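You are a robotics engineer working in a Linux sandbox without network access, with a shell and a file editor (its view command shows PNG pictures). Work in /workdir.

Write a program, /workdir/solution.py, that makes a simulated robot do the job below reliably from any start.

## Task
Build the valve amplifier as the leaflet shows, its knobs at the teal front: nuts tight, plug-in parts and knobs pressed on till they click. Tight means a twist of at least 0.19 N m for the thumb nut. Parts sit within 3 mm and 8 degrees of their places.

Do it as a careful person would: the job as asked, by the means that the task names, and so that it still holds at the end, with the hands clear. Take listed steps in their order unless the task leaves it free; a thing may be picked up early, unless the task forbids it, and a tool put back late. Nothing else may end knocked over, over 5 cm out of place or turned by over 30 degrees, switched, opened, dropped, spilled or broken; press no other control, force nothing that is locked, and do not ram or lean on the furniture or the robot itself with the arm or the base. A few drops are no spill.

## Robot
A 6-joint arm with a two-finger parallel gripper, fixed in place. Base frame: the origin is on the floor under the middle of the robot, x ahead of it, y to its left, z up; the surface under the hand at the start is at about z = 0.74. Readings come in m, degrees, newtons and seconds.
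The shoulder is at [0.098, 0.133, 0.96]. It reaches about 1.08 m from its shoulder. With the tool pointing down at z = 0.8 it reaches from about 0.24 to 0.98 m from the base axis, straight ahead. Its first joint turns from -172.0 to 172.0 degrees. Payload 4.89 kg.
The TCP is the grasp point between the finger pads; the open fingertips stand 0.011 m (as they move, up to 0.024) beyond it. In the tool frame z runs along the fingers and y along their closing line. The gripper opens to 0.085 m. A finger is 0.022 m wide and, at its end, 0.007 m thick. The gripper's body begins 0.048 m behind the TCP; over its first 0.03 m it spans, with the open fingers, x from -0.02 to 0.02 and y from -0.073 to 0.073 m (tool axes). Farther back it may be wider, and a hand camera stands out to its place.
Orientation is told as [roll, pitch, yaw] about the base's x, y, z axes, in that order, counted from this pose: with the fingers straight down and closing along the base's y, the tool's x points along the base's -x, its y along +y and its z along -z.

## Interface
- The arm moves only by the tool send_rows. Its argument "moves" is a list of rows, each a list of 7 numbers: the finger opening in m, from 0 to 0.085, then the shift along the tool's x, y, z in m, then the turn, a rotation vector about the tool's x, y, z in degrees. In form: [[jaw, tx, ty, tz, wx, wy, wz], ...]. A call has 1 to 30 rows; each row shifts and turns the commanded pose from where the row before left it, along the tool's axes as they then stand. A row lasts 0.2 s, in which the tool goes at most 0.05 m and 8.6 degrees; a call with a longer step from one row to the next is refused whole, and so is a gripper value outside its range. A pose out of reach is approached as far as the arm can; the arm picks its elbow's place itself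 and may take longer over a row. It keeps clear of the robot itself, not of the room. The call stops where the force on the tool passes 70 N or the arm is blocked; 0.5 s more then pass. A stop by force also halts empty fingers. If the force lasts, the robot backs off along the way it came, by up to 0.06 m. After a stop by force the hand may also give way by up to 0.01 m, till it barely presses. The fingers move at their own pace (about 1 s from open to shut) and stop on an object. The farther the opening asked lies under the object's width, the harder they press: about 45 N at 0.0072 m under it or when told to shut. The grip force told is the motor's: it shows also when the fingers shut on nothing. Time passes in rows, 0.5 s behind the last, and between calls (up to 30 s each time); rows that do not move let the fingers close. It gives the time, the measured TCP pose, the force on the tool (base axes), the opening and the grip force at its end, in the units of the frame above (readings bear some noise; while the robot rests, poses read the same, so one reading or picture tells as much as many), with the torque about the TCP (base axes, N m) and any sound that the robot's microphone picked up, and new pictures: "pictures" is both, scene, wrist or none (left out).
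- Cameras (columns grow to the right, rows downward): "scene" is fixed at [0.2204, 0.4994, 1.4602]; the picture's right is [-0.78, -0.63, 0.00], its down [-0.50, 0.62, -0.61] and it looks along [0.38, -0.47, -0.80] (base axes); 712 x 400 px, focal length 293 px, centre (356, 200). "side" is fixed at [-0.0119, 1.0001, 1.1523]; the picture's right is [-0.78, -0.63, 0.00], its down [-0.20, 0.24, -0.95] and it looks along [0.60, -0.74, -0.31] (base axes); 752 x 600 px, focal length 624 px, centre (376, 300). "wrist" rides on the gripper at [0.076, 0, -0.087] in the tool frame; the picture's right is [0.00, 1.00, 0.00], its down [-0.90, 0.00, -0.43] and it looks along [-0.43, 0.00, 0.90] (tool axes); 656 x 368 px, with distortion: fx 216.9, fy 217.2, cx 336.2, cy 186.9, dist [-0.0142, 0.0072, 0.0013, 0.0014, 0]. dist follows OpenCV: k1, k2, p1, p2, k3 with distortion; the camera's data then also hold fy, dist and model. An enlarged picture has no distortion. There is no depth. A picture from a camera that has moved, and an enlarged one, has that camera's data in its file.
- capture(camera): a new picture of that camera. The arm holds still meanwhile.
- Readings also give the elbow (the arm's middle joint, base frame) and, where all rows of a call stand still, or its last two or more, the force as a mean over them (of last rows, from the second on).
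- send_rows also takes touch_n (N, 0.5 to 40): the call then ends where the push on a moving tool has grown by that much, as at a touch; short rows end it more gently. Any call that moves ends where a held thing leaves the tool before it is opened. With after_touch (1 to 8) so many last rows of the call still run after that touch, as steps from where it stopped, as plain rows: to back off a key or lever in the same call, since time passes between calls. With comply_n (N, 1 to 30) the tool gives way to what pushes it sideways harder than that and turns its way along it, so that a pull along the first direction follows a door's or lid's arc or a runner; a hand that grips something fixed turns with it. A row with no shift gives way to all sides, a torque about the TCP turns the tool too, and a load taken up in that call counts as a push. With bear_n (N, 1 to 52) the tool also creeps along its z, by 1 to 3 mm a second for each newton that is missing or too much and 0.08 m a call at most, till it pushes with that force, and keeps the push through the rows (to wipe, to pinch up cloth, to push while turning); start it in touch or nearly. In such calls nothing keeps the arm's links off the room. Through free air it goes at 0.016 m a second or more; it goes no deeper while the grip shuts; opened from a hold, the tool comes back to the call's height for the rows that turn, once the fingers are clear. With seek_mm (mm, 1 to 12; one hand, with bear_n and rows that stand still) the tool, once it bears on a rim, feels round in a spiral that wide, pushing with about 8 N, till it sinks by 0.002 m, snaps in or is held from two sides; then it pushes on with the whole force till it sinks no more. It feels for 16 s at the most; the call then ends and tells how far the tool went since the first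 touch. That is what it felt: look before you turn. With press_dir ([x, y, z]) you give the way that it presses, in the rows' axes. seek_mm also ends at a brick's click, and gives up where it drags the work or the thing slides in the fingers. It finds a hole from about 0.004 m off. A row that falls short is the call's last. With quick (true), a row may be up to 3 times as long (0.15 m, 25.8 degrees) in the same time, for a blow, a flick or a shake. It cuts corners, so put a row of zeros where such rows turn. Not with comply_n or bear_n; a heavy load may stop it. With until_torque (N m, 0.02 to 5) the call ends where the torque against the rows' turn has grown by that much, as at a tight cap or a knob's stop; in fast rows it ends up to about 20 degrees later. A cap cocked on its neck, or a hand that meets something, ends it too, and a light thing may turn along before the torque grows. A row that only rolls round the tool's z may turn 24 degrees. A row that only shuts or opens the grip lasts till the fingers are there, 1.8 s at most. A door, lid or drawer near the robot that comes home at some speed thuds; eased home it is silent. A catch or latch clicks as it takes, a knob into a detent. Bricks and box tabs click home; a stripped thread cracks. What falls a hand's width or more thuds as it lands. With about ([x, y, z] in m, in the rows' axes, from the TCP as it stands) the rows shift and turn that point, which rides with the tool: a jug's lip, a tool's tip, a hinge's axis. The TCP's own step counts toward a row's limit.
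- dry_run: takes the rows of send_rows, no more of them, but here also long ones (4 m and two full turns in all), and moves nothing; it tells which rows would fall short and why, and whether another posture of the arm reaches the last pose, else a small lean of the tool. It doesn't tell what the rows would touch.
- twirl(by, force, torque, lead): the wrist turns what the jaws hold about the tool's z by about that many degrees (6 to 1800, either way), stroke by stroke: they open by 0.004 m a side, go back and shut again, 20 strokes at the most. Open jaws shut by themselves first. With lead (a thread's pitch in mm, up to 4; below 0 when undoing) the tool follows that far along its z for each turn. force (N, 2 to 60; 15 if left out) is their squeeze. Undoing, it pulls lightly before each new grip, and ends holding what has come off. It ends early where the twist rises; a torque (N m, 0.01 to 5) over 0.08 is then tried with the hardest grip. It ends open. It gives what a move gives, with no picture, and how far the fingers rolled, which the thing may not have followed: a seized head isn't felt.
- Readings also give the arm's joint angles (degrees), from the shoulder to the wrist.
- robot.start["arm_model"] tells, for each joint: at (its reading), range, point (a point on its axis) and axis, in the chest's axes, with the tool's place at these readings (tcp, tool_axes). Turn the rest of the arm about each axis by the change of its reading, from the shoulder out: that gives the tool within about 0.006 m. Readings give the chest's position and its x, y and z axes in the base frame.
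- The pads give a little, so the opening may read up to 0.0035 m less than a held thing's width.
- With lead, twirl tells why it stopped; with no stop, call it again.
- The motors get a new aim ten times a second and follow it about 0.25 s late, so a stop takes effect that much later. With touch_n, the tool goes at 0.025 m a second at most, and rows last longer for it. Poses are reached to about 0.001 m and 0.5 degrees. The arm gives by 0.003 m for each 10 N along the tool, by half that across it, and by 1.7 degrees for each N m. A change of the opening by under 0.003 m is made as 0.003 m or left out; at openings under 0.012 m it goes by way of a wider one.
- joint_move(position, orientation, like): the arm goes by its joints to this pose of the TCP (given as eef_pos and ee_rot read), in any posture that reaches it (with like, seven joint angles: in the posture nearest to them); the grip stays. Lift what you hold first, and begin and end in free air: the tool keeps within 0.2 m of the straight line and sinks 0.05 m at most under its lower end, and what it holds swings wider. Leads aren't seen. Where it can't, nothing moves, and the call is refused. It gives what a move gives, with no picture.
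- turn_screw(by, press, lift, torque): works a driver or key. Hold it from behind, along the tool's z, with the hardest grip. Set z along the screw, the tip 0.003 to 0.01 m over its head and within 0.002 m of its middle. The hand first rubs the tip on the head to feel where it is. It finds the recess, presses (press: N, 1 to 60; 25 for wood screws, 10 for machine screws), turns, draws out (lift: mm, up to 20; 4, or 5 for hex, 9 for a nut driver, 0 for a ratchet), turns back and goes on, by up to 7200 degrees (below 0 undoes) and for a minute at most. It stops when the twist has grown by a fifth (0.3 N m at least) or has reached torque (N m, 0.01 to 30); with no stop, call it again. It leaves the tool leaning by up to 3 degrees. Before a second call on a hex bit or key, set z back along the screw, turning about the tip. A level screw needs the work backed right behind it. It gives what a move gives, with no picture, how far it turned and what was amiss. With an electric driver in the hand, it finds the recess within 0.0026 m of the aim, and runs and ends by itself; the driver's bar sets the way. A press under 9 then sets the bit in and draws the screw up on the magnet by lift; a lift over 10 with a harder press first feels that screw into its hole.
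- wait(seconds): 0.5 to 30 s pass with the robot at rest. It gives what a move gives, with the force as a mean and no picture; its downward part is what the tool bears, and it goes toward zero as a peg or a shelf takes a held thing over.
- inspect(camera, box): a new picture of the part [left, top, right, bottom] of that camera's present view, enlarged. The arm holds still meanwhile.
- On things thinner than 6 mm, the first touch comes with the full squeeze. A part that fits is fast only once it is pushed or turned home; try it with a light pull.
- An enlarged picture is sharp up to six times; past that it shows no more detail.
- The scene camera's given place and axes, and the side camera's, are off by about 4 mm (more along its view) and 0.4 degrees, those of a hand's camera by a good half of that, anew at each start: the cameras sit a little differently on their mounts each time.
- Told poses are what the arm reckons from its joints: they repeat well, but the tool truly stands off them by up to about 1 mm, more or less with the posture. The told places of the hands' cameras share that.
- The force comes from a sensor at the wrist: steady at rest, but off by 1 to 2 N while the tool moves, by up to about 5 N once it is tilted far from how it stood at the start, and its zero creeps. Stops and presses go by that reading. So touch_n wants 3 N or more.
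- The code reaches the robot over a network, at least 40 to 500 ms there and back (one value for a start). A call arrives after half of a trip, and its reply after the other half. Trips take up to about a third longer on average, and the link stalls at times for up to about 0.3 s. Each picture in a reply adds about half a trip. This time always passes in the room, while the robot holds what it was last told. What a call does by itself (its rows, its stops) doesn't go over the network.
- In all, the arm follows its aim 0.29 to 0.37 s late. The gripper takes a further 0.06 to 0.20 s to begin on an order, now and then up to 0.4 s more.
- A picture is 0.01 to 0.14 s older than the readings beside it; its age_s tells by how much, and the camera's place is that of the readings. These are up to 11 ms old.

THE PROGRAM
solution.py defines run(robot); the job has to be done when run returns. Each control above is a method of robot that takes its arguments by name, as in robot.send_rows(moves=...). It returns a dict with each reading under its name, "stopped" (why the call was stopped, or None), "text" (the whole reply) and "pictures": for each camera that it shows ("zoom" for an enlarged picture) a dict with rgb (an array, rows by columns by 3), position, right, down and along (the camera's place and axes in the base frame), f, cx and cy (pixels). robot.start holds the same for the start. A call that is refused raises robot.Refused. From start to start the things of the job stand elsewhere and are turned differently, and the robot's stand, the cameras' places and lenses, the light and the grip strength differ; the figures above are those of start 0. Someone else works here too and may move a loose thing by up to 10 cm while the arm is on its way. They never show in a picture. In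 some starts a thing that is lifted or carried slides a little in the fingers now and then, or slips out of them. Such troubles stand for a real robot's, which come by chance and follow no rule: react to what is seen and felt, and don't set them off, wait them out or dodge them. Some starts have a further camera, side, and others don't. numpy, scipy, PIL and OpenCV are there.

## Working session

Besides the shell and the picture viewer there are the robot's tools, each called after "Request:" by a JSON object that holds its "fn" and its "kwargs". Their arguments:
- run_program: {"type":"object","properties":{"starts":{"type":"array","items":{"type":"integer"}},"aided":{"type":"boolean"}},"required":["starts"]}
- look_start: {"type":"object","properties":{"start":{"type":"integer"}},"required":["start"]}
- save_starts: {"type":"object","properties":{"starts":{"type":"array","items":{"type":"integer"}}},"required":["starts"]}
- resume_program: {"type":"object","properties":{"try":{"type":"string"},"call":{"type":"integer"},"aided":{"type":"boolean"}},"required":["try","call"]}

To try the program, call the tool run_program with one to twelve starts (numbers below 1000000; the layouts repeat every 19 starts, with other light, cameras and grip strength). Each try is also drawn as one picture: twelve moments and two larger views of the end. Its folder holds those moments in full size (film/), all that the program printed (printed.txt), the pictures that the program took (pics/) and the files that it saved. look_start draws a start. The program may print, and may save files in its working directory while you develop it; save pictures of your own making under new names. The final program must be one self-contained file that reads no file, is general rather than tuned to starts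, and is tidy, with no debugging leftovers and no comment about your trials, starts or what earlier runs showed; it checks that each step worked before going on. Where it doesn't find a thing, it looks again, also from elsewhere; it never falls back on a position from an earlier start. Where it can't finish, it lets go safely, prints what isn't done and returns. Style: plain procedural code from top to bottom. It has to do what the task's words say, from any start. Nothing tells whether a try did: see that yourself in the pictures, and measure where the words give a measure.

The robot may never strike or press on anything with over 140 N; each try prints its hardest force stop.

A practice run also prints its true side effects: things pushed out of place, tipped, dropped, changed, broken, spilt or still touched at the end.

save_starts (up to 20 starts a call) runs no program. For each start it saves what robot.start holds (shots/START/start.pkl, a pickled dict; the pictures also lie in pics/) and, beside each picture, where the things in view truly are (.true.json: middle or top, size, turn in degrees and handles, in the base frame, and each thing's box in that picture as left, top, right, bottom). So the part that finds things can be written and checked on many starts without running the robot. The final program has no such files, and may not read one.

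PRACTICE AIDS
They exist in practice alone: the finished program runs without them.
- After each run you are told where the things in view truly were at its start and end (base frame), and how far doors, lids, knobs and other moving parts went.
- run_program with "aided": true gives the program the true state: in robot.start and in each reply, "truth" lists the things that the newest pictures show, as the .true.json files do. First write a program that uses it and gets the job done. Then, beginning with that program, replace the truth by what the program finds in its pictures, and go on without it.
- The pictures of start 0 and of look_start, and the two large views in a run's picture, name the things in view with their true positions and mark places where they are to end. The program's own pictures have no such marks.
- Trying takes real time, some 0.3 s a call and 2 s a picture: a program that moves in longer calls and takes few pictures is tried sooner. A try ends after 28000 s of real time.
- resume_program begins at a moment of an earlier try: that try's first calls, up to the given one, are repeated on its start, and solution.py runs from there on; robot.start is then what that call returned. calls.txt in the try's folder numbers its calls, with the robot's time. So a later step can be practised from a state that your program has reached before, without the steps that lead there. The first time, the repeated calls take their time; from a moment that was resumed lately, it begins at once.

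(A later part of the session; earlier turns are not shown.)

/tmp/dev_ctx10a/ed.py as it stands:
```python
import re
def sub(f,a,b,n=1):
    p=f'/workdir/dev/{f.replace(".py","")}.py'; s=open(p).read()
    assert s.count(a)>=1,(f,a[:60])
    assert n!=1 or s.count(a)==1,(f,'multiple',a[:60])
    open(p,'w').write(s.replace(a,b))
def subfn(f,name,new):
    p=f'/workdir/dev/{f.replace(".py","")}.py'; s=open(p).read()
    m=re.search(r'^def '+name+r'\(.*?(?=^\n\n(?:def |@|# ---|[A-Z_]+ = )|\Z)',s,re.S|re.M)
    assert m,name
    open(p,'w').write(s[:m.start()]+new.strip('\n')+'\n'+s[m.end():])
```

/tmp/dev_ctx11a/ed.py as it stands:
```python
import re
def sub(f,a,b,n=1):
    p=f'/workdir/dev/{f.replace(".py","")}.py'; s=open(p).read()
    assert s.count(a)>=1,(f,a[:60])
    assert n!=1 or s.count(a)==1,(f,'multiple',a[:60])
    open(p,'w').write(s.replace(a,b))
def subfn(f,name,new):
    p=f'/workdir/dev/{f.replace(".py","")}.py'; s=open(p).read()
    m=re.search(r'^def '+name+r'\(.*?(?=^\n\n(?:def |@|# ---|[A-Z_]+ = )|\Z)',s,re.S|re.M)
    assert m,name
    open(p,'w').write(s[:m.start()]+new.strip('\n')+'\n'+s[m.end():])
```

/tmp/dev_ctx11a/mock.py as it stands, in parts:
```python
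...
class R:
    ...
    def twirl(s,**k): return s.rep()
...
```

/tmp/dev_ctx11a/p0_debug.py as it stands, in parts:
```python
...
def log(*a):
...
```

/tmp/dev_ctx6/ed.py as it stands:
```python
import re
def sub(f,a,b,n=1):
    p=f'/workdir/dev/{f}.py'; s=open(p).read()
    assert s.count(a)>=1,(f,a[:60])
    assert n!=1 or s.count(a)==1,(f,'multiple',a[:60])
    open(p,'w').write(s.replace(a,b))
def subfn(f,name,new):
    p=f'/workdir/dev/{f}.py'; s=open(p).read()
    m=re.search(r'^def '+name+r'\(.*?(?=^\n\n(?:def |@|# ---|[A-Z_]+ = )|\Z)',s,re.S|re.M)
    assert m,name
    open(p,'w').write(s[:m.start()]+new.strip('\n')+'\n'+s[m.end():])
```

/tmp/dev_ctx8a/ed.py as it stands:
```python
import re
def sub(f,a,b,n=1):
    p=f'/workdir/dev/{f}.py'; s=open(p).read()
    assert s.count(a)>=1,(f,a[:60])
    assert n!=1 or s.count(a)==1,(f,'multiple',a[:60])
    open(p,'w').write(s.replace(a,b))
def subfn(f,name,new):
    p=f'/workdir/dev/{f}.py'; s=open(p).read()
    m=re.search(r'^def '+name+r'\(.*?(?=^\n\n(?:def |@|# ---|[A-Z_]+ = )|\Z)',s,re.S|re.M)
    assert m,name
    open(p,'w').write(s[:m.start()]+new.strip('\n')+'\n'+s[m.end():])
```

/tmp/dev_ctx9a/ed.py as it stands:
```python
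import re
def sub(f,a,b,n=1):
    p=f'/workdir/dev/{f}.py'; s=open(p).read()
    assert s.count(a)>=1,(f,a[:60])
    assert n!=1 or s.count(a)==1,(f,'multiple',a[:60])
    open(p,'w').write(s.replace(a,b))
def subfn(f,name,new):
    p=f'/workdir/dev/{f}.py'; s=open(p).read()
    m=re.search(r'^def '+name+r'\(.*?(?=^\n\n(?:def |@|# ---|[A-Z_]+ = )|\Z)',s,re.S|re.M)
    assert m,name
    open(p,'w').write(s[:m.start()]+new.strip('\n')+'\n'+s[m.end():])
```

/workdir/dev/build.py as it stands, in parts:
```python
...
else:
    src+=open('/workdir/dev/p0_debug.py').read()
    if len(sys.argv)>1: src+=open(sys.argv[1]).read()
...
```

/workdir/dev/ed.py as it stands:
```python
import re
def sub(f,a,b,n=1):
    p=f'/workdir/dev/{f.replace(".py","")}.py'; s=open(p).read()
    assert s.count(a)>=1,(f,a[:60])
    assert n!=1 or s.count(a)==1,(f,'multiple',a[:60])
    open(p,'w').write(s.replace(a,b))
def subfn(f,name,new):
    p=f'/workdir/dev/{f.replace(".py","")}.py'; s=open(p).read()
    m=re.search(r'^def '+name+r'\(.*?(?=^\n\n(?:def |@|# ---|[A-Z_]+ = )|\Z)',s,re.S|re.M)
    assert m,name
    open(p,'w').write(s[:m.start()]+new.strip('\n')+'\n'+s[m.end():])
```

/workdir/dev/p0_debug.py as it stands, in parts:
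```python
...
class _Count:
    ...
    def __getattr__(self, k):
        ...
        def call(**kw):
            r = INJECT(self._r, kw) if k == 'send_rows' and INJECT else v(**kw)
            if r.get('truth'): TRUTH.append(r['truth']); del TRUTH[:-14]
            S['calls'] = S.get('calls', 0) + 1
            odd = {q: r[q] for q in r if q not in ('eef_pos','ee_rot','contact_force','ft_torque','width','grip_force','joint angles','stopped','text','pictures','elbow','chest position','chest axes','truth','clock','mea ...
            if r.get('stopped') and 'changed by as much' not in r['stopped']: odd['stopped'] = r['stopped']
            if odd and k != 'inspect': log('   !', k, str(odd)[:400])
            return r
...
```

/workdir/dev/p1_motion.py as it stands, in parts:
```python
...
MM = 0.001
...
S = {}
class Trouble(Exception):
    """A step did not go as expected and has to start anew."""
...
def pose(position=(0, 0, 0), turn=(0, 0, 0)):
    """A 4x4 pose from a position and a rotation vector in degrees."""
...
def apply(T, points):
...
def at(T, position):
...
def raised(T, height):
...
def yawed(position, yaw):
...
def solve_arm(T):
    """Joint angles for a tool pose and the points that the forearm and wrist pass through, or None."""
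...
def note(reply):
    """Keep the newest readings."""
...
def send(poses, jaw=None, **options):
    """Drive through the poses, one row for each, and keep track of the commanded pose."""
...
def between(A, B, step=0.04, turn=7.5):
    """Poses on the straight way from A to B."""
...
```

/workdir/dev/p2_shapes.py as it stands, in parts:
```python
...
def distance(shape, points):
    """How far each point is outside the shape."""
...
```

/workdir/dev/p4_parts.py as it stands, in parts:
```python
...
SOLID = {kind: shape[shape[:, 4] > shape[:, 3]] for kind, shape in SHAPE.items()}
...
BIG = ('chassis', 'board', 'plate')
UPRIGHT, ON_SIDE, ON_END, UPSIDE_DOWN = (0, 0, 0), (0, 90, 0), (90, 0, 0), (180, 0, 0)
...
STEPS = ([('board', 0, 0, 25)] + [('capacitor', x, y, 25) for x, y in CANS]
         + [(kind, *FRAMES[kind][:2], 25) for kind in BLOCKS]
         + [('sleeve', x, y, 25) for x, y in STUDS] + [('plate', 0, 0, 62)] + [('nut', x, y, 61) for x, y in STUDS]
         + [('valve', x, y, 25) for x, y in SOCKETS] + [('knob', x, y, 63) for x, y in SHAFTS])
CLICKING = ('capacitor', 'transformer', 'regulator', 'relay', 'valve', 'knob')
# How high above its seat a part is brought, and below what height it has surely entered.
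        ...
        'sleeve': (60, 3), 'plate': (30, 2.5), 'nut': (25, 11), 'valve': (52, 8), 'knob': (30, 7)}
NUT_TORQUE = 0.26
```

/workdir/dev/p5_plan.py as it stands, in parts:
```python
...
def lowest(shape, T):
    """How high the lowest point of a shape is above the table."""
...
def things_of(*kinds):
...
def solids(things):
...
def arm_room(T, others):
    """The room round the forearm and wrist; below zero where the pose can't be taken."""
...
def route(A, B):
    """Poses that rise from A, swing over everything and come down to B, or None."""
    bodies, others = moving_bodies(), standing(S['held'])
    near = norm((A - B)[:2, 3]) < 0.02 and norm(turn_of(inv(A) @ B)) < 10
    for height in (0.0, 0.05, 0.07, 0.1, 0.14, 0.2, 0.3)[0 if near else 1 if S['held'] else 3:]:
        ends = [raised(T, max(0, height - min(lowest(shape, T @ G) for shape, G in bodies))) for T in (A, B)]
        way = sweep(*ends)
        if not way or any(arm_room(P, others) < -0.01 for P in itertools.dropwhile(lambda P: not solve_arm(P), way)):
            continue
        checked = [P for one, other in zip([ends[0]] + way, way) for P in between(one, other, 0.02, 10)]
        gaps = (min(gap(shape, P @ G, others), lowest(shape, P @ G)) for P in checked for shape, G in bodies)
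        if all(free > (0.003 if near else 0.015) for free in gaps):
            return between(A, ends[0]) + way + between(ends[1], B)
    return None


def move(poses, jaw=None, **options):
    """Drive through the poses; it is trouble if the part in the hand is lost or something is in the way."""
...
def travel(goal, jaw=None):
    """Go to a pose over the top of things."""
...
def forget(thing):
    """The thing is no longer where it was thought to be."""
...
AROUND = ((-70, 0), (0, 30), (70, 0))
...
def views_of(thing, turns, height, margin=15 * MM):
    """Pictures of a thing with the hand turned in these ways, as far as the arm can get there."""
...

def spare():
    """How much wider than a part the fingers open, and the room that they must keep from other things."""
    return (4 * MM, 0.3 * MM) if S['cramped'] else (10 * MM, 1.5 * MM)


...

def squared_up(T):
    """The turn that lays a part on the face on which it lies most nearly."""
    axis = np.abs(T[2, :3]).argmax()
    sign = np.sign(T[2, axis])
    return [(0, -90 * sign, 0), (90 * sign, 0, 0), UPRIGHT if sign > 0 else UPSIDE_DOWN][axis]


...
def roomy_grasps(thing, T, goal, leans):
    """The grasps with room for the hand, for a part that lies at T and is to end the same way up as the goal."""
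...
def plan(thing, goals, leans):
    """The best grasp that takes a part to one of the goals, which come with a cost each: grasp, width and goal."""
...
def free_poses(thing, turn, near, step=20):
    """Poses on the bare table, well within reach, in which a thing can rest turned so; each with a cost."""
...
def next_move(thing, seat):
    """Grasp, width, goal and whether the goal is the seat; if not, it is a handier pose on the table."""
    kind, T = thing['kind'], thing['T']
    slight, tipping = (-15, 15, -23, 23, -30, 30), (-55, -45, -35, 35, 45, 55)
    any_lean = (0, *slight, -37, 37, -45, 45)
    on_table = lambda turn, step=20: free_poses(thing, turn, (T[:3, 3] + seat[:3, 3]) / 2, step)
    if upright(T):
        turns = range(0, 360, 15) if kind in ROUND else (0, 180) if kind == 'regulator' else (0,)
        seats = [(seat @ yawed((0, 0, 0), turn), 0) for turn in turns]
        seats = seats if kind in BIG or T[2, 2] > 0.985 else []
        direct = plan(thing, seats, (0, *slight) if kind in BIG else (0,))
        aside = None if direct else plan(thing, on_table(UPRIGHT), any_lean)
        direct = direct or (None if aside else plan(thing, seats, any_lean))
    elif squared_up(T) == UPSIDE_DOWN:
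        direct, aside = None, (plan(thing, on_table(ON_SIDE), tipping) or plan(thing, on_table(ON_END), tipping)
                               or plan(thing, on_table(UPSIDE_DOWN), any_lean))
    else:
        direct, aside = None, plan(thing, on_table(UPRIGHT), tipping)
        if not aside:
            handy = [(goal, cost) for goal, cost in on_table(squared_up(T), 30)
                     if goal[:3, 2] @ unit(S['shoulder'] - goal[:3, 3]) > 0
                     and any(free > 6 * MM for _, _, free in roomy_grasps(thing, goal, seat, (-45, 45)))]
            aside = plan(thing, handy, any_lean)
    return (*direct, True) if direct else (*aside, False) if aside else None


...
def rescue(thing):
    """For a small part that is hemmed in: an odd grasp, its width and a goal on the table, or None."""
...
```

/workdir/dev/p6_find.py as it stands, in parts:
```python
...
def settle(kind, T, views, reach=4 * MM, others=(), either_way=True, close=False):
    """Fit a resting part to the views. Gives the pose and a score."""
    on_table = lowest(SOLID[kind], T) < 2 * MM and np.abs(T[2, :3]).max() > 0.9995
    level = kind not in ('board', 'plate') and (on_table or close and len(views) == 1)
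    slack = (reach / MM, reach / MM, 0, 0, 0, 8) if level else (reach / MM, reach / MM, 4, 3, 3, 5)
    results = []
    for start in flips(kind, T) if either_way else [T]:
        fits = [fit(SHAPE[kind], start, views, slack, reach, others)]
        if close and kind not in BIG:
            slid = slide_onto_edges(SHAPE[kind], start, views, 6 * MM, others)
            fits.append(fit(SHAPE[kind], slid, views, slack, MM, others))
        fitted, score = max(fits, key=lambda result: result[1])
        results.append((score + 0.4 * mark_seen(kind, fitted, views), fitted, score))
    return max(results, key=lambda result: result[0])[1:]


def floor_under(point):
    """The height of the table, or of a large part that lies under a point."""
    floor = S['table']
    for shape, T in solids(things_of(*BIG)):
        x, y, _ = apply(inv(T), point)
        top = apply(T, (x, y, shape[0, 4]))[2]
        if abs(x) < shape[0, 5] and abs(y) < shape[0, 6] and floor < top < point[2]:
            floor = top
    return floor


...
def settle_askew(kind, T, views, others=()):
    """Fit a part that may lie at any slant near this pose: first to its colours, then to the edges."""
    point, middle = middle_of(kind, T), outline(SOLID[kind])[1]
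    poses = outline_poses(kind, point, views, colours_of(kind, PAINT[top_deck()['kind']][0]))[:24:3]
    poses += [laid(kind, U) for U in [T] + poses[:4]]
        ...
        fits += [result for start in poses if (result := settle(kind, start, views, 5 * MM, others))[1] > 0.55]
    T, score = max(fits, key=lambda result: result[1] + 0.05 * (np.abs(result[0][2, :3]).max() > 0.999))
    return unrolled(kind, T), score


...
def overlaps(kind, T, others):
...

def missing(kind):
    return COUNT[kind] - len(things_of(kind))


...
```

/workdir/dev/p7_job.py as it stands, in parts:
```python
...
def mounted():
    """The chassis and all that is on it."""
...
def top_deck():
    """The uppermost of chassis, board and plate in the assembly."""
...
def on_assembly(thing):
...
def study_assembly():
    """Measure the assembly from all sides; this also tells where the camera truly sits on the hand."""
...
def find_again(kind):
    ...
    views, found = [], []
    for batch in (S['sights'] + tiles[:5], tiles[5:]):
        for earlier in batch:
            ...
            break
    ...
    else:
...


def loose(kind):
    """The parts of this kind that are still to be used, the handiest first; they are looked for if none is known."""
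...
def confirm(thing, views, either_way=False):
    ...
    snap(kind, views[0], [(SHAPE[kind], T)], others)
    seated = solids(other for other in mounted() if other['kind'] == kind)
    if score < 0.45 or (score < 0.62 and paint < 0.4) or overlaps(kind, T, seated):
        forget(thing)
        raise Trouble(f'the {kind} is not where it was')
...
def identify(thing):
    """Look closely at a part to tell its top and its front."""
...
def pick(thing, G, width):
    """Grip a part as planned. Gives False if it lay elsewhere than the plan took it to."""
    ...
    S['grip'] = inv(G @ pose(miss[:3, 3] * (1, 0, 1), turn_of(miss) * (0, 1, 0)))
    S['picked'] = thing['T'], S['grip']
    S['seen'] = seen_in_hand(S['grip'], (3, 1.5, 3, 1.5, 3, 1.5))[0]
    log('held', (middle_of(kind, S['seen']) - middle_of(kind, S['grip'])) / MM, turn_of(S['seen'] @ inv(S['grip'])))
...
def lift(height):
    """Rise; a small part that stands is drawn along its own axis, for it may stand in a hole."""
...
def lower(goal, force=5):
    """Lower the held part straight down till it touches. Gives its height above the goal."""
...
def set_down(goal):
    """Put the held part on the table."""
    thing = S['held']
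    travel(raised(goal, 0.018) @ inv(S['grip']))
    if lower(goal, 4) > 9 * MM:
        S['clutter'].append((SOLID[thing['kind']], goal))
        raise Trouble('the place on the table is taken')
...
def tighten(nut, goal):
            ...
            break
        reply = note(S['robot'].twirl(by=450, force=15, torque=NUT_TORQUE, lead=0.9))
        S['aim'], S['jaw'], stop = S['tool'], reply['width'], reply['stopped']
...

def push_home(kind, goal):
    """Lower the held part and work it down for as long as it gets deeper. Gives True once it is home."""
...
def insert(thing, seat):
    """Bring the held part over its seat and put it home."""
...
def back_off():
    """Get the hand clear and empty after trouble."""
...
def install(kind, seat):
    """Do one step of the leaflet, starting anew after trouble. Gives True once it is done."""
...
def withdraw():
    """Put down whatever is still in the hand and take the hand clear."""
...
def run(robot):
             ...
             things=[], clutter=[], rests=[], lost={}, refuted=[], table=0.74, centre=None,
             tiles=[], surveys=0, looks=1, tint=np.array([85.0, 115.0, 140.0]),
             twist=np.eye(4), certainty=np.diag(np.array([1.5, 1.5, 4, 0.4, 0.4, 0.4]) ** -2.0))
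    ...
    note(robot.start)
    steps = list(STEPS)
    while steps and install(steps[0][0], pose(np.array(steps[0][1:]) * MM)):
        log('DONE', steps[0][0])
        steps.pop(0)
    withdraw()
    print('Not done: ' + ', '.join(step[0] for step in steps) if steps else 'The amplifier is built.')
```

```bash
cd /workdir; python3 - <<'E'
exec(open('/workdir/dev/ed.py').read())
sub('p0_debug',"('joints allow','stopped in')","('joints allow','stopped in','stops so far')")
E
awk '/INJECTED regulator/{n++} n>=1' runs/037_start150/log.txt | grep -v truth | cut -c1-170 | head -32; sed -n '316,322p' runs/037_start152/log.txt | cut -c1-200; ls dev/*.py | xargs grep -l "S_" 
```

```text
   592 c299 INJECTED regulator <65.3 -9.6 80.3|0.0 0.0 90.0>
   592 c300    ! send_rows {'stopped': 'the held thing left the tool'}
   598 c301 trouble the regulator slipped out of the fingers
   627 c318 spots regulator [[0.82 [588.78 294.25 784.75]] [0.09 [710.78 318.25 748.75]]]
   627 c318 found regulator 0.82 <580.5 279.0 773.5|-76.2 -32.6 -120.2>
   640 c324 askew 0.35 0.40 <579.2 278.6 775.2|-106.9 -41.8 -106.4>
   640 c324 confirm regulator 0.40 1 [0.51 -0.55 -4.70] [0.78 0.62 -0.03]
   640 c324 trouble the regulator is not where it was
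   700 c341 spots regulator [[0.57 [586.78 294.25 784.75]]]
   700 c341 found regulator 0.57 <580.2 278.9 773.8|-26.6 62.3 35.0>
   714 c347 askew 0.34 0.58 <579.0 278.8 779.7|-39.0 81.8 25.8>
   714 c347 confirm regulator 0.58 1 [-0.18 0.56 0.18] [0.74 0.67 0.0077]
   714 c347 plan regulator False <-26.0 -19.4 14.5|-72.4 63.8 -61.0> <446.0 218.6 751.0|-39.0 81.8 25.8>
   746 c349 confirm regulator 0.43 1 [-0.95 -0.87 0.0000] [0.78 0.63 0.0077]
   746 c349 trouble the regulator is not where it was
   777 c366 spots regulator [[0.40 [588.78 294.25 784.75]] [0.09 [710.78 316.25 748.75]]]
   777 c366 found regulator 0.40 <579.6 278.8 775.5|-88.0 -37.3 -117.0>
   791 c372 askew 0.45 0.55 <578.7 278.9 780.4|-38.5 82.2 26.0>
   791 c372 confirm regulator 0.55 1 [-0.65 0.42 1.41] [0.75 0.66 0.0050]
   791 c372 plan regulator False <-20.3 -18.2 14.4|-72.2 64.1 -61.6> <333.9 490.6 750.9|-38.5 82.2 26.0>
   823 c374 confirm regulator 0.44 1 [-0.15 -1.17 -0.0000] [0.78 0.63 0.0050]
   823 c374 trouble the regulator is not where it was
   854 c391 spots regulator [[0.28 [588.78 294.25 784.75]] [0.08 [710.78 316.25 748.75]]]
   854 c391 found regulator 0.28 <580.4 278.7 774.2|-28.6 63.7 34.4>
   868 c397 askew 0.34 0.43 <579.6 278.4 774.7|-34.9 84.2 29.5>
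   868 c397 confirm regulator 0.43 1 [0.33 -0.12 -4.76] [0.75 0.66 0.0031]
   868 c397 trouble the regulator is not where it was
   928 c414 spots regulator [[0.20 [588.78 294.25 784.75]] [0.09 [710.78 318.25 748.75]]]
   964 c430 spots regulator [[0.20 [588.78 294.25 784.75]] [0.09 [710.78 318.25 748.75]]]
   964 c430 found regulator 0.20 <580.4 278.9 774.0|-27.5 61.9 33.3>
   980 c436 askew 0.33 0.56 <578.4 278.9 781.0|-38.5 82.4 26.2>
   980 c436 confirm regulator 0.56 1 [-0.95 0.61 1.30] [0.75 0.67 0.0013]
  1551 c777 press 36 {} <1.4 1.0 0.6|0.4 -0.5 -0.2> [-4.90 0.70 31.30] True None
  1555 c780 DONE valve
  1567 c786 plan valve True <0.0 0.0 64.2|142.8 109.6 0.0> <572.8 400.1 765.0|-0.0 -0.0 149.4>
  1571 c788 confirm valve 0.42 1 [0.91 4.96 -0.0000] [-0.0000 -0.0000 1.00]
  1571 c788 trouble the valve is not where it was
  1600 c804 trouble the arm fell short of its aim
  1639 c831 assembly [1.06 0.69 0.55]
dev/p0_debug.py
dev/resurvey.py
dev/rv.py
```

```bash
cd /workdir; cat > /tmp/e2.py <<'E'
exec(open('/workdir/dev/ed.py').read())
# floors: any known thing under a point
sub('p6_find','''    """The height of the table, or of a large part that lies under a point."""
    floor = S['table']
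    for shape, T in solids(things_of(*BIG)):
        x, y, _ = apply(inv(T), point)
        top = apply(T, (x, y, shape[0, 4]))[2]
        if abs(x) < shape[0, 5] and abs(y) < shape[0, 6] and floor < top < point[2]:
''','''    """The height of the table, or of a large or mounted part that lies under a point."""
    floor = S['table']
    for shape, T in solids(things_of(*BIG) + mounted()):
        x, y, _ = apply(inv(T), point)
        top = apply(T, (x, y, shape[0, 4]))[2]
        if distance(shape[:1], np.array([(x, y, shape[0, 3:5].mean())]))[0] < 0 and floor < top < point[2]:
''')
sub('p6_find','''def missing(kind):''','''def sunk(kind, T):
    """Whether a part in this pose would be inside one of the small parts that are mounted."""
    return overlaps(kind, T, solids(thing for thing in mounted() if thing['kind'] not in BIG))


def missing(kind):''')
sub('p6_find','''    T, score = max(fits, key=lambda result: result[1] + 0.05 * (np.abs(result[0][2, :3]).max() > 0.999))
''','''    T, score = max(fits, key=lambda result: result[1] + 0.05 * lies_flat(result[0]) - sunk(kind, result[0]))
''')
sub('p6_find','''lowest(SOLID[kind], T) < 2 * MM and np.abs(T[2, :3]).max() > 0.9995''','''lowest(SOLID[kind], T) < 2 * MM and lies_flat(T)''')
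sub('p5_plan','''def squared_up(T):''','''def lies_flat(T):
    return np.abs(T[2, :3]).max() > 0.9995


def squared_up(T):''')
sub('p7_job','''    seated = solids(other for other in mounted() if other['kind'] == kind)
    if score < 0.45 or (score < 0.62 and paint < 0.4) or overlaps(kind, T, seated):
''','''    least = 0.62 if paint < 0.4 else 0.45 - 0.02 * min(S['doubt'], 5)
    if score < least or (thing['seat'] is None and sunk(kind, T)):
''')
# route
sub('p5_plan','''        if not way or any(arm_room(P, others) < -0.01 for P in itertools.dropwhile(lambda P: not solve_arm(P), way)):
''','''        if not way or any(arm_room(P, others) < -0.01 for P in itertools.dropwhile(still_strained, way)):
''')
sub('p5_plan','''    for height in (0.0, 0.05, 0.07''','''    still_strained = lambda P: not solve_arm(A) and not solve_arm(P)
    for height in (0.0, 0.05, 0.07''')
# set_down
sub('p7_job','''    """Put the held part on the table."""
    thing = S['held']
    travel(raised(goal, 0.018) @ inv(S['grip']))
    if lower(goal, 4) > 9 * MM:
''','''    """Put the held part on the table. If it touches equally early in two places, it juts farther out of the hand."""
    thing = S['held']
    travel(raised(goal, 0.018) @ inv(S['grip']))
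    before, S['touched'] = S['touched'], lower(goal, 4)
    if S['touched'] > 9 * MM and abs(S['touched'] - before) > 2 * MM:
''')
sub('p7_job',"""    S['picked'] = thing['T'], S['grip']
""","""    S['picked'], S['touched'] = (thing['T'], S['grip']), 0.0
""")
# sights by deck
sub('p7_job',"for batch in (S['sights'] + tiles[:5], tiles[5:]):","for batch in (S['sights'].get(top_deck()['kind'], []) + tiles[:5], tiles[5:]):")
sub('p5_plan','''    """Grasp, width, goal and whether the goal is the seat; if not, it is a handier pose on the table."""
    kind, T = thing['kind'], thing['T']
''','''    """Grasp, width, goal and whether the goal is the seat; if not, it is a handier pose on the table."""
    kind, T = thing['kind'], thing['T']
    near = T[:3, 3] if seat is None else (T[:3, 3] + seat[:3, 3]) / 2
''')
sub('p5_plan',"free_poses(thing, turn, (T[:3, 3] + seat[:3, 3]) / 2, step)","free_poses(thing, turn, near, step)")
sub('p5_plan','''        seats = [(seat @ yawed((0, 0, 0), turn), 0) for turn in turns]
        seats = seats if kind in BIG or T[2, 2] > 0.985 else []
''','''        ready = seat is not None and (kind in BIG or T[2, 2] > 0.985)
        seats = [(seat @ yawed((0, 0, 0), turn), 0) for turn in turns if ready]
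''')
sub('p5_plan',"roomy_grasps(thing, goal, seat, (-45, 45))","roomy_grasps(thing, goal, np.eye(4), (-45, 45))")
sub('p5_plan',"""    slight, tipping = (-15, 15, -23, 23, -30, 30), (-55, -45, -35, 35, 45, 55)
    any_lean = (0, *slight, -37, 37, -45, 45)
""","")
s=open('/workdir/dev/p5_plan.py').read()
s=s.replace("(0, *slight) if kind in BIG","SLIGHT if kind in BIG").replace(", tipping)",", TIPPING)").replace(", any_lean)",", ANY_LEAN)")
s=s.replace('''def spare():''','''# Leans of the hand, in degrees.
SLIGHT = (0, -15, 15, -23, 23, -30, 30)
ANY_LEAN = (*SLIGHT, -37, 37, -45, 45)
TIPPING = (-55, -45, -35, 35, 45, 55)


def spare():''')
open('/workdir/dev/p5_plan.py','w').write(s)
sub('p4_parts','''CLICKING = (''','''# To get at a nut that has fallen in under the plate: nuts off, plate off, that nut out, and on from the plate.
REOPENING = [('nut',), ('plate',), ('nut',)] + STEPS[[step[0] for step in STEPS].index('plate'):]
CLICKING = (''')
sub('p7_job','''def push_home(kind, goal):''','''def unscrew():
    """Turn the held nut off its stud. The hand is set right after every few strokes."""
    nut, hand, S['held'] = S['held'], S['aim'], None
    for _ in range(12):
        reply = note(S['robot'].twirl(by=-450, force=45, lead=-PITCH))
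        S['aim'], S['jaw'] = S['tool'], reply['width']
        log('untwirl', reply.get('fingers rolled'), reply['stopped'], inv(hand) @ S['tool'], reply['width'] / MM)
        if reply['width'] < S['width'] + 2 * MM:
            S['held'] = nut
            return send([S['aim']], 0)
        move(between(S['aim'], at(hand, (*hand[:2, 3], S['tool'][2, 3])), 2 * MM), touch_n=8)
    raise Trouble('the nut does not come off')


def push_home(kind, goal):''')
sub('p7_job',"lead=0.9))","lead=PITCH))")
sub('p4_parts',"NUT_TORQUE = 0.26","NUT_TORQUE, PITCH = 0.26, 0.9")
subfn('p7_job','advance','''
def fetch(things, seat):
    """Bring one of these parts to the seat, or else to a handier pose on the table. Gives True if it is seated."""
    for S['cramped'], thing in itertools.product((False, True), things):
        if not thing['known']:
            identify(thing)
        if choice := next_move(thing, seat):
            break
    else:
        thing, choice = things[0], rescue(things[0])
    if choice is None:
        forget(thing)
        raise Trouble(f"the {thing['kind']} cannot be gripped where it lies")
    G, width, goal, direct = choice
    log('plan', thing['kind'], direct, G, goal)
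    if not pick(thing, G, width):
        return False
    if direct:
        insert(thing, inv(S['chassis']) @ goal)
    else:
        lift(0.04)
        set_down(goal)
    return direct


def put_on(kind, seat):
    """Do the next thing that brings a part of this kind to its seat. Gives True once it is there."""
    if not mounted():
        chassis = loose('chassis')[0]
        chassis['seat'], S['chassis'] = np.eye(4), chassis['T']
    deck = top_deck()
    if S['studied'] is None or S['studied'] == 'chassis' != deck['kind']:
        study_assembly()
    if deck['kind'] not in S['sights']:
        S['sights'][deck['kind']] = views_of(deck, AROUND, 0.24, 30 * MM)
    things = loose(kind)
    return fetch(things[:1] if on_assembly(things[0]) else things, S['chassis'] @ seat)


def take_off(kind):
    """Do the next thing that gets the parts of this kind off the assembly. Gives True once none is left there."""
    seated = [thing for thing in mounted() if thing['kind'] == kind]
    if seated:
        thing, S['cramped'] = seated[-1], False
        choice = plan(thing, free_poses(thing, UPRIGHT, thing['T'][:3, 3]), SLIGHT if kind in BIG else (0,))
        if choice is None:
            raise Trouble(f'the {kind} cannot be taken off')
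        G, width, goal = choice
        log('plan off', kind, G, goal)
        if pick(thing, G, width):
            if kind == 'nut':
                unscrew()
            thing['seat'] = None
            lift(0.04)
            set_down(goal)
        return False
    if kind == 'plate' or top_deck()['kind'] == 'plate':
        return True
    if missing(kind):
        S['lost'][kind] = S['chassis'][:3, 3]
    for thing in loose(kind):
        if not thing['known']:
            identify(thing)
        if on_assembly(thing):
            return fetch([thing], None)
    if missing(kind):
        raise Trouble(f'a {kind} is still missing')
    return True
''')
subfn('p7_job','install','''
def carry_out(kind, *place):
    """Do one step, starting anew after trouble. Gives True once it is done."""
    if place and mounted() and not (kind == S['step'] and missing(kind)):
        S['sights'].pop(top_deck()['kind'], None)
    S['step'], S['doubt'], troubled = kind, 0, False
    for _ in range(24):
        try:
            if troubled:
                back_off()
            troubled = False
            if put_on(kind, pose(np.array(place) * MM)) if place else take_off(kind):
                return True
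        except Exception as trouble:
            print(f'{kind}: {trouble}')
            log('trouble', trouble)
            S['doubt'], troubled = S['doubt'] + 1, True
            if S['doubt'] > 11 or isinstance(trouble, OutOfReach):
                break
    return False
''')
sub('p7_job',"""    steps = list(STEPS)
    while steps and install(steps[0][0], pose(np.array(steps[0][1:]) * MM)):
        log('DONE', steps[0][0])
        steps.pop(0)
    withdraw()
    print('Not done: ' + ', '.join(step[0] for step in steps) if steps else 'The amplifier is built.')
""","""    steps, reopened = list(STEPS), False
    while steps:
        if carry_out(*steps[0]):
            log('DONE', *steps[0])
            steps.pop(0)
        elif steps[0][0] == 'nut' and not reopened and not S['held']:
            steps, reopened = list(REOPENING), True
        else:
            break
    withdraw()
    print('Not done: ' + ', '.join(kind for kind, *place in steps if place) if steps else 'The amplifier is built.')
""")
sub('p7_job',"tiles=[], surveys=0","tiles=[], sights={}, surveys=0")
E
python3 /tmp/e2.py; grep -n "S\['seat'\]" dev/p[1-7]*.py; for d in runs/033_*; do echo $d $(grep -c trouble $d/log.txt) $(grep "DONE plate\|DONE nut" $d/log.txt | awk '{print $2}'); done
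```

```text
runs/033_start100 3 c423 c458 c490 c525 c560
runs/033_start101 2 c354 c389 c424 c476 c515
runs/033_start102 1 c334 c369 c401 c436 c468
runs/033_start103 1 c312 c347 c382 c437 c472
runs/033_start104 1 c372 c407 c442 c477 c509
runs/033_start105 2 c335 c370 c405 c440 c475
runs/033_start106 1 c396 c431 c463 c498 c533
runs/033_start107 2 c371 c406 c438 c473 c505
runs/033_start108 4 c447 c482 c531 c588 c627
runs/033_start109 1 c353 c388 c420 c455 c490
runs/033_start110 0 c351 c386 c421 c456 c491
runs/033_start111 2 c405 c440 c472 c507 c542
```

```bash
cd /workdir/dev; wc -l p*.py; cat build.py; cat inject.py; cat p0_debug.py
```

```text
    74 p0_debug.py
   207 p1_motion.py
    94 p2_shapes.py
   140 p3_fit.py
    80 p4_parts.py
   392 p5_plan.py
   445 p6_find.py
   615 p7_job.py
    11 pp.py
  2058 total
import sys,re
parts=['p1_motion','p2_shapes','p3_fit','p4_parts','p5_plan','p6_find','p7_job']
src=''.join(open(f'/workdir/dev/{p}.py').read() for p in parts)
if 'final' in sys.argv:
    src=''.join(l for l in src.splitlines(True) if not re.match(r'\s*(log|snap\w*)\(',l))
else:
    src+=open('/workdir/dev/p0_debug.py').read()
    if len(sys.argv)>1: src+=open(sys.argv[1]).read()
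open('/workdir/solution.py','w').write(src)
compile(src,'solution','exec')
print(len(src.splitlines()),'lines')

# dev: drop things on purpose
_st = {'lift': None, 'left': None, 'rng': None, 'step': None}
RATE = {'board': 0.5, 'plate': 0.5, 'capacitor': 0.5, 'sleeve': 0.6, 'nut': 0.5}
def INJECT(robot, kw):
    if _st['rng'] is None:
        _st['rng'] = np.random.default_rng(int(abs(robot.start['pictures']['scene']['position'][0]) * 1e6) + int(robot.start['pictures']['scene']['rgb'][::9, ::9].sum()))
    rng = _st['rng']
    if S['held'] is not None and _st['lift'] is not S['picked']:
        _st['lift'], kind = S['picked'], S['held']['kind']
        fresh = _st['step'] != (kind, S['seat'].tobytes()) and upright(S['picked'][0])
        way = np.linalg.norm((S['chassis'] @ S['seat'] - S['picked'][0])[:2, 3])
        _st['left'] = rng.uniform(0.04, way + 0.15) if fresh and rng.random() < RATE.get(kind, 0.8) else None
    if S['held'] is None or _st['left'] is None or 'bear_n' in kw:
        return robot.send_rows(**kw)
    rows, kind = kw['moves'], S['held']['kind']
    for i, row in enumerate(rows):
        _st['left'] -= np.linalg.norm(row[1:4])
        if _st['left'] < 0:
            _st['left'], _st['step'] = None, (kind, S['seat'].tobytes())
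            more = (rows[i:i + 3] + [[0] * 7] * 3)[:3]
            if i > 26:
                robot.send_rows(moves=rows[:i]); S['calls'] += 1; rows, i = rows[i:], 0
            r = robot.send_rows(**dict(kw, moves=rows[:i] + [[S['width'] + 0.008, *m[1:]] for m in more]))
            log('INJECTED', kind, inv(S['chassis']) @ pose(np.array(r['eef_pos']) - (0, 0, 0.024)))
            return dict(r, stopped='the held thing left the tool')
    return robot.send_rows(**kw)
def tighten(nut, goal):
    wrist = S['reply']['joint angles'][-1]
    turned = lambda angle: S['aim'] @ S['grip'] @ yawed((0, 0, 0), -angle) @ inv(S['grip'])
    move([turned(angle) for angle in np.arange(0, max(1, 165 - wrist), 8)], bear_n=4)
    release(9 * MM)


# DEBUG BEGIN
import time
def _f(x):
    if isinstance(x, np.ndarray) and x.shape == (4, 4):
        return '<' + ' '.join(f'{v:.1f}' for v in x[:3, 3] * 1000) + '|' + ' '.join(f'{v:.1f}' for v in turn_of(x)) + '>'
    if isinstance(x, (np.ndarray, list, tuple)):
        return '[' + ' '.join(_f(v) for v in x) + ']'
    if isinstance(x, (float, np.floating)):
        return f'{x:.2f}' if abs(x) > 0.02 or x == 0 else f'{x:.4f}'
    return str(x)
def log(*a):
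    with open('log.txt', 'a') as f:
        f.write(f"{S['reply'].get('clock', 0):6.0f} c{S.get('calls', 0)} " + ' '.join(_f(x) for x in a) + '\n')
    if a[0] in ('found', 'plan') and TRUTH and mounted():
        T = a[3] if a[0] == 'found' else min([t for t in S['things'] if t['kind'] == a[1] and t['seat'] is None], key=lambda t: t['known'] is False)['T']
        c = [t for l in TRUTH for t in l if a[1] in t['name']]
        if c and a[0] == 'found':
            t = min(c[::-1], key=lambda t: round(np.linalg.norm(middle_of(a[1], T) - t['centre']), 3))
            log('  truth', (middle_of(a[1], T) - t['centre']) / MM, {k: t[k] for k in t if k not in ('name', 'box', 'handles')})
    if a[0] == 'trouble' and not isinstance(a[1], Trouble):
        import traceback
        log('EXC', traceback.format_exc())
    if a[0] in ('DONE', 'trouble'):
        import pickle
        pickle.dump(_state(), open(f"S_{S.get('calls', 0)}.pkl", 'wb'))
def _light(v): return {k: v[k] for k in ('call', 'frame', 'stock', 'tool', 'opening', 'earlier') if k in v}
def _state():
    return {k: [_light(v) for v in S[k]] if k in ('tiles', 'sights') else S[k] for k in S if k not in ('robot', 'reply', 'lens')}
def snap_pair(view, earlier): view['earlier'] = _light(earlier)
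def snap_case(name, views, thing):
    import pickle
    if name == 'confirm' and (len(views) < 2 or not S['doubt']): return
    truth = [[t for t in l if thing['kind'] in t['name']] for l in TRUTH]
    pickle.dump(dict(S=_state(), views=[_light(v) for v in views], thing=thing, truth=truth), open(f"case_{S['calls']}_{name}.pkl", 'wb'))
_shoot = shoot
def shoot(frame): return _shoot(frame) | {'call': S['calls']}
def snap(name, view, items, others=()):
    S['snaps'] = S.get('snaps', 0) + 1
    im = np.clip(view['rgb'][..., ::-1] * 1.2, 0, 255).astype(np.uint8)
    for shape, T in items:
        p, w = visible_edges(shape, T, view, others)
        if len(p) == 0: continue
        n, o, s = find_edges(view, apply(T, p), w @ T[:3, :3].T, 1.0)
        for (u, v), oo, ss in zip(project(view, apply(T, p))[0], o, s):
            cv2.circle(im, (int(u * 16), int(v * 16)), 14, (0, 255, 255) if abs(oo) < 1.3 and ss > .5 else (255, 0, 255), -1, cv2.LINE_AA, 4)
    cv2.imwrite(f"d{S['reply'].get('clock', 0):04.0f}_{S['snaps']}_{name}.jpg", im[::-1, ::-1])
def snap_face(face):
    S['snaps'] = S.get('snaps', 0) + 1
    cv2.imwrite(f"d{S['reply'].get('clock', 0):04.0f}_{S['snaps']}_face.jpg", np.clip(face[::-1] ** 2, 0, 255).astype(np.uint8))
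INJECT = None
TRUTH = []
class _Count:
    def __init__(self, robot): self._r = robot
    def __getattr__(self, k):
        v = getattr(self._r, k)
        if k in ('start', 'Refused'): return v
        def call(**kw):
            r = INJECT(self._r, kw) if k == 'send_rows' and INJECT else v(**kw)
            if r.get('truth'): TRUTH.append(r['truth']); del TRUTH[:-14]
            S['calls'] = S.get('calls', 0) + 1
            odd = {q: r[q] for q in r if q not in ('eef_pos','ee_rot','contact_force','ft_torque','width','grip_force','joint angles','stopped','text','pictures','elbow','chest position','chest axes','truth','clock','mean force','fingers rolled','strokes') and not q.startswith(('joints allow','stopped in','stops so far'))}
            if r.get('stopped') and 'changed by as much' not in r['stopped']: odd['stopped'] = r['stopped']
            if odd and k != 'inspect': log('   !', k, str(odd)[:400])
            return r
        return call
_run = run
def run(robot):
    try:
        _run(_Count(robot))
    finally:
        log('cpu', time.process_time())
# DEBUG END
```

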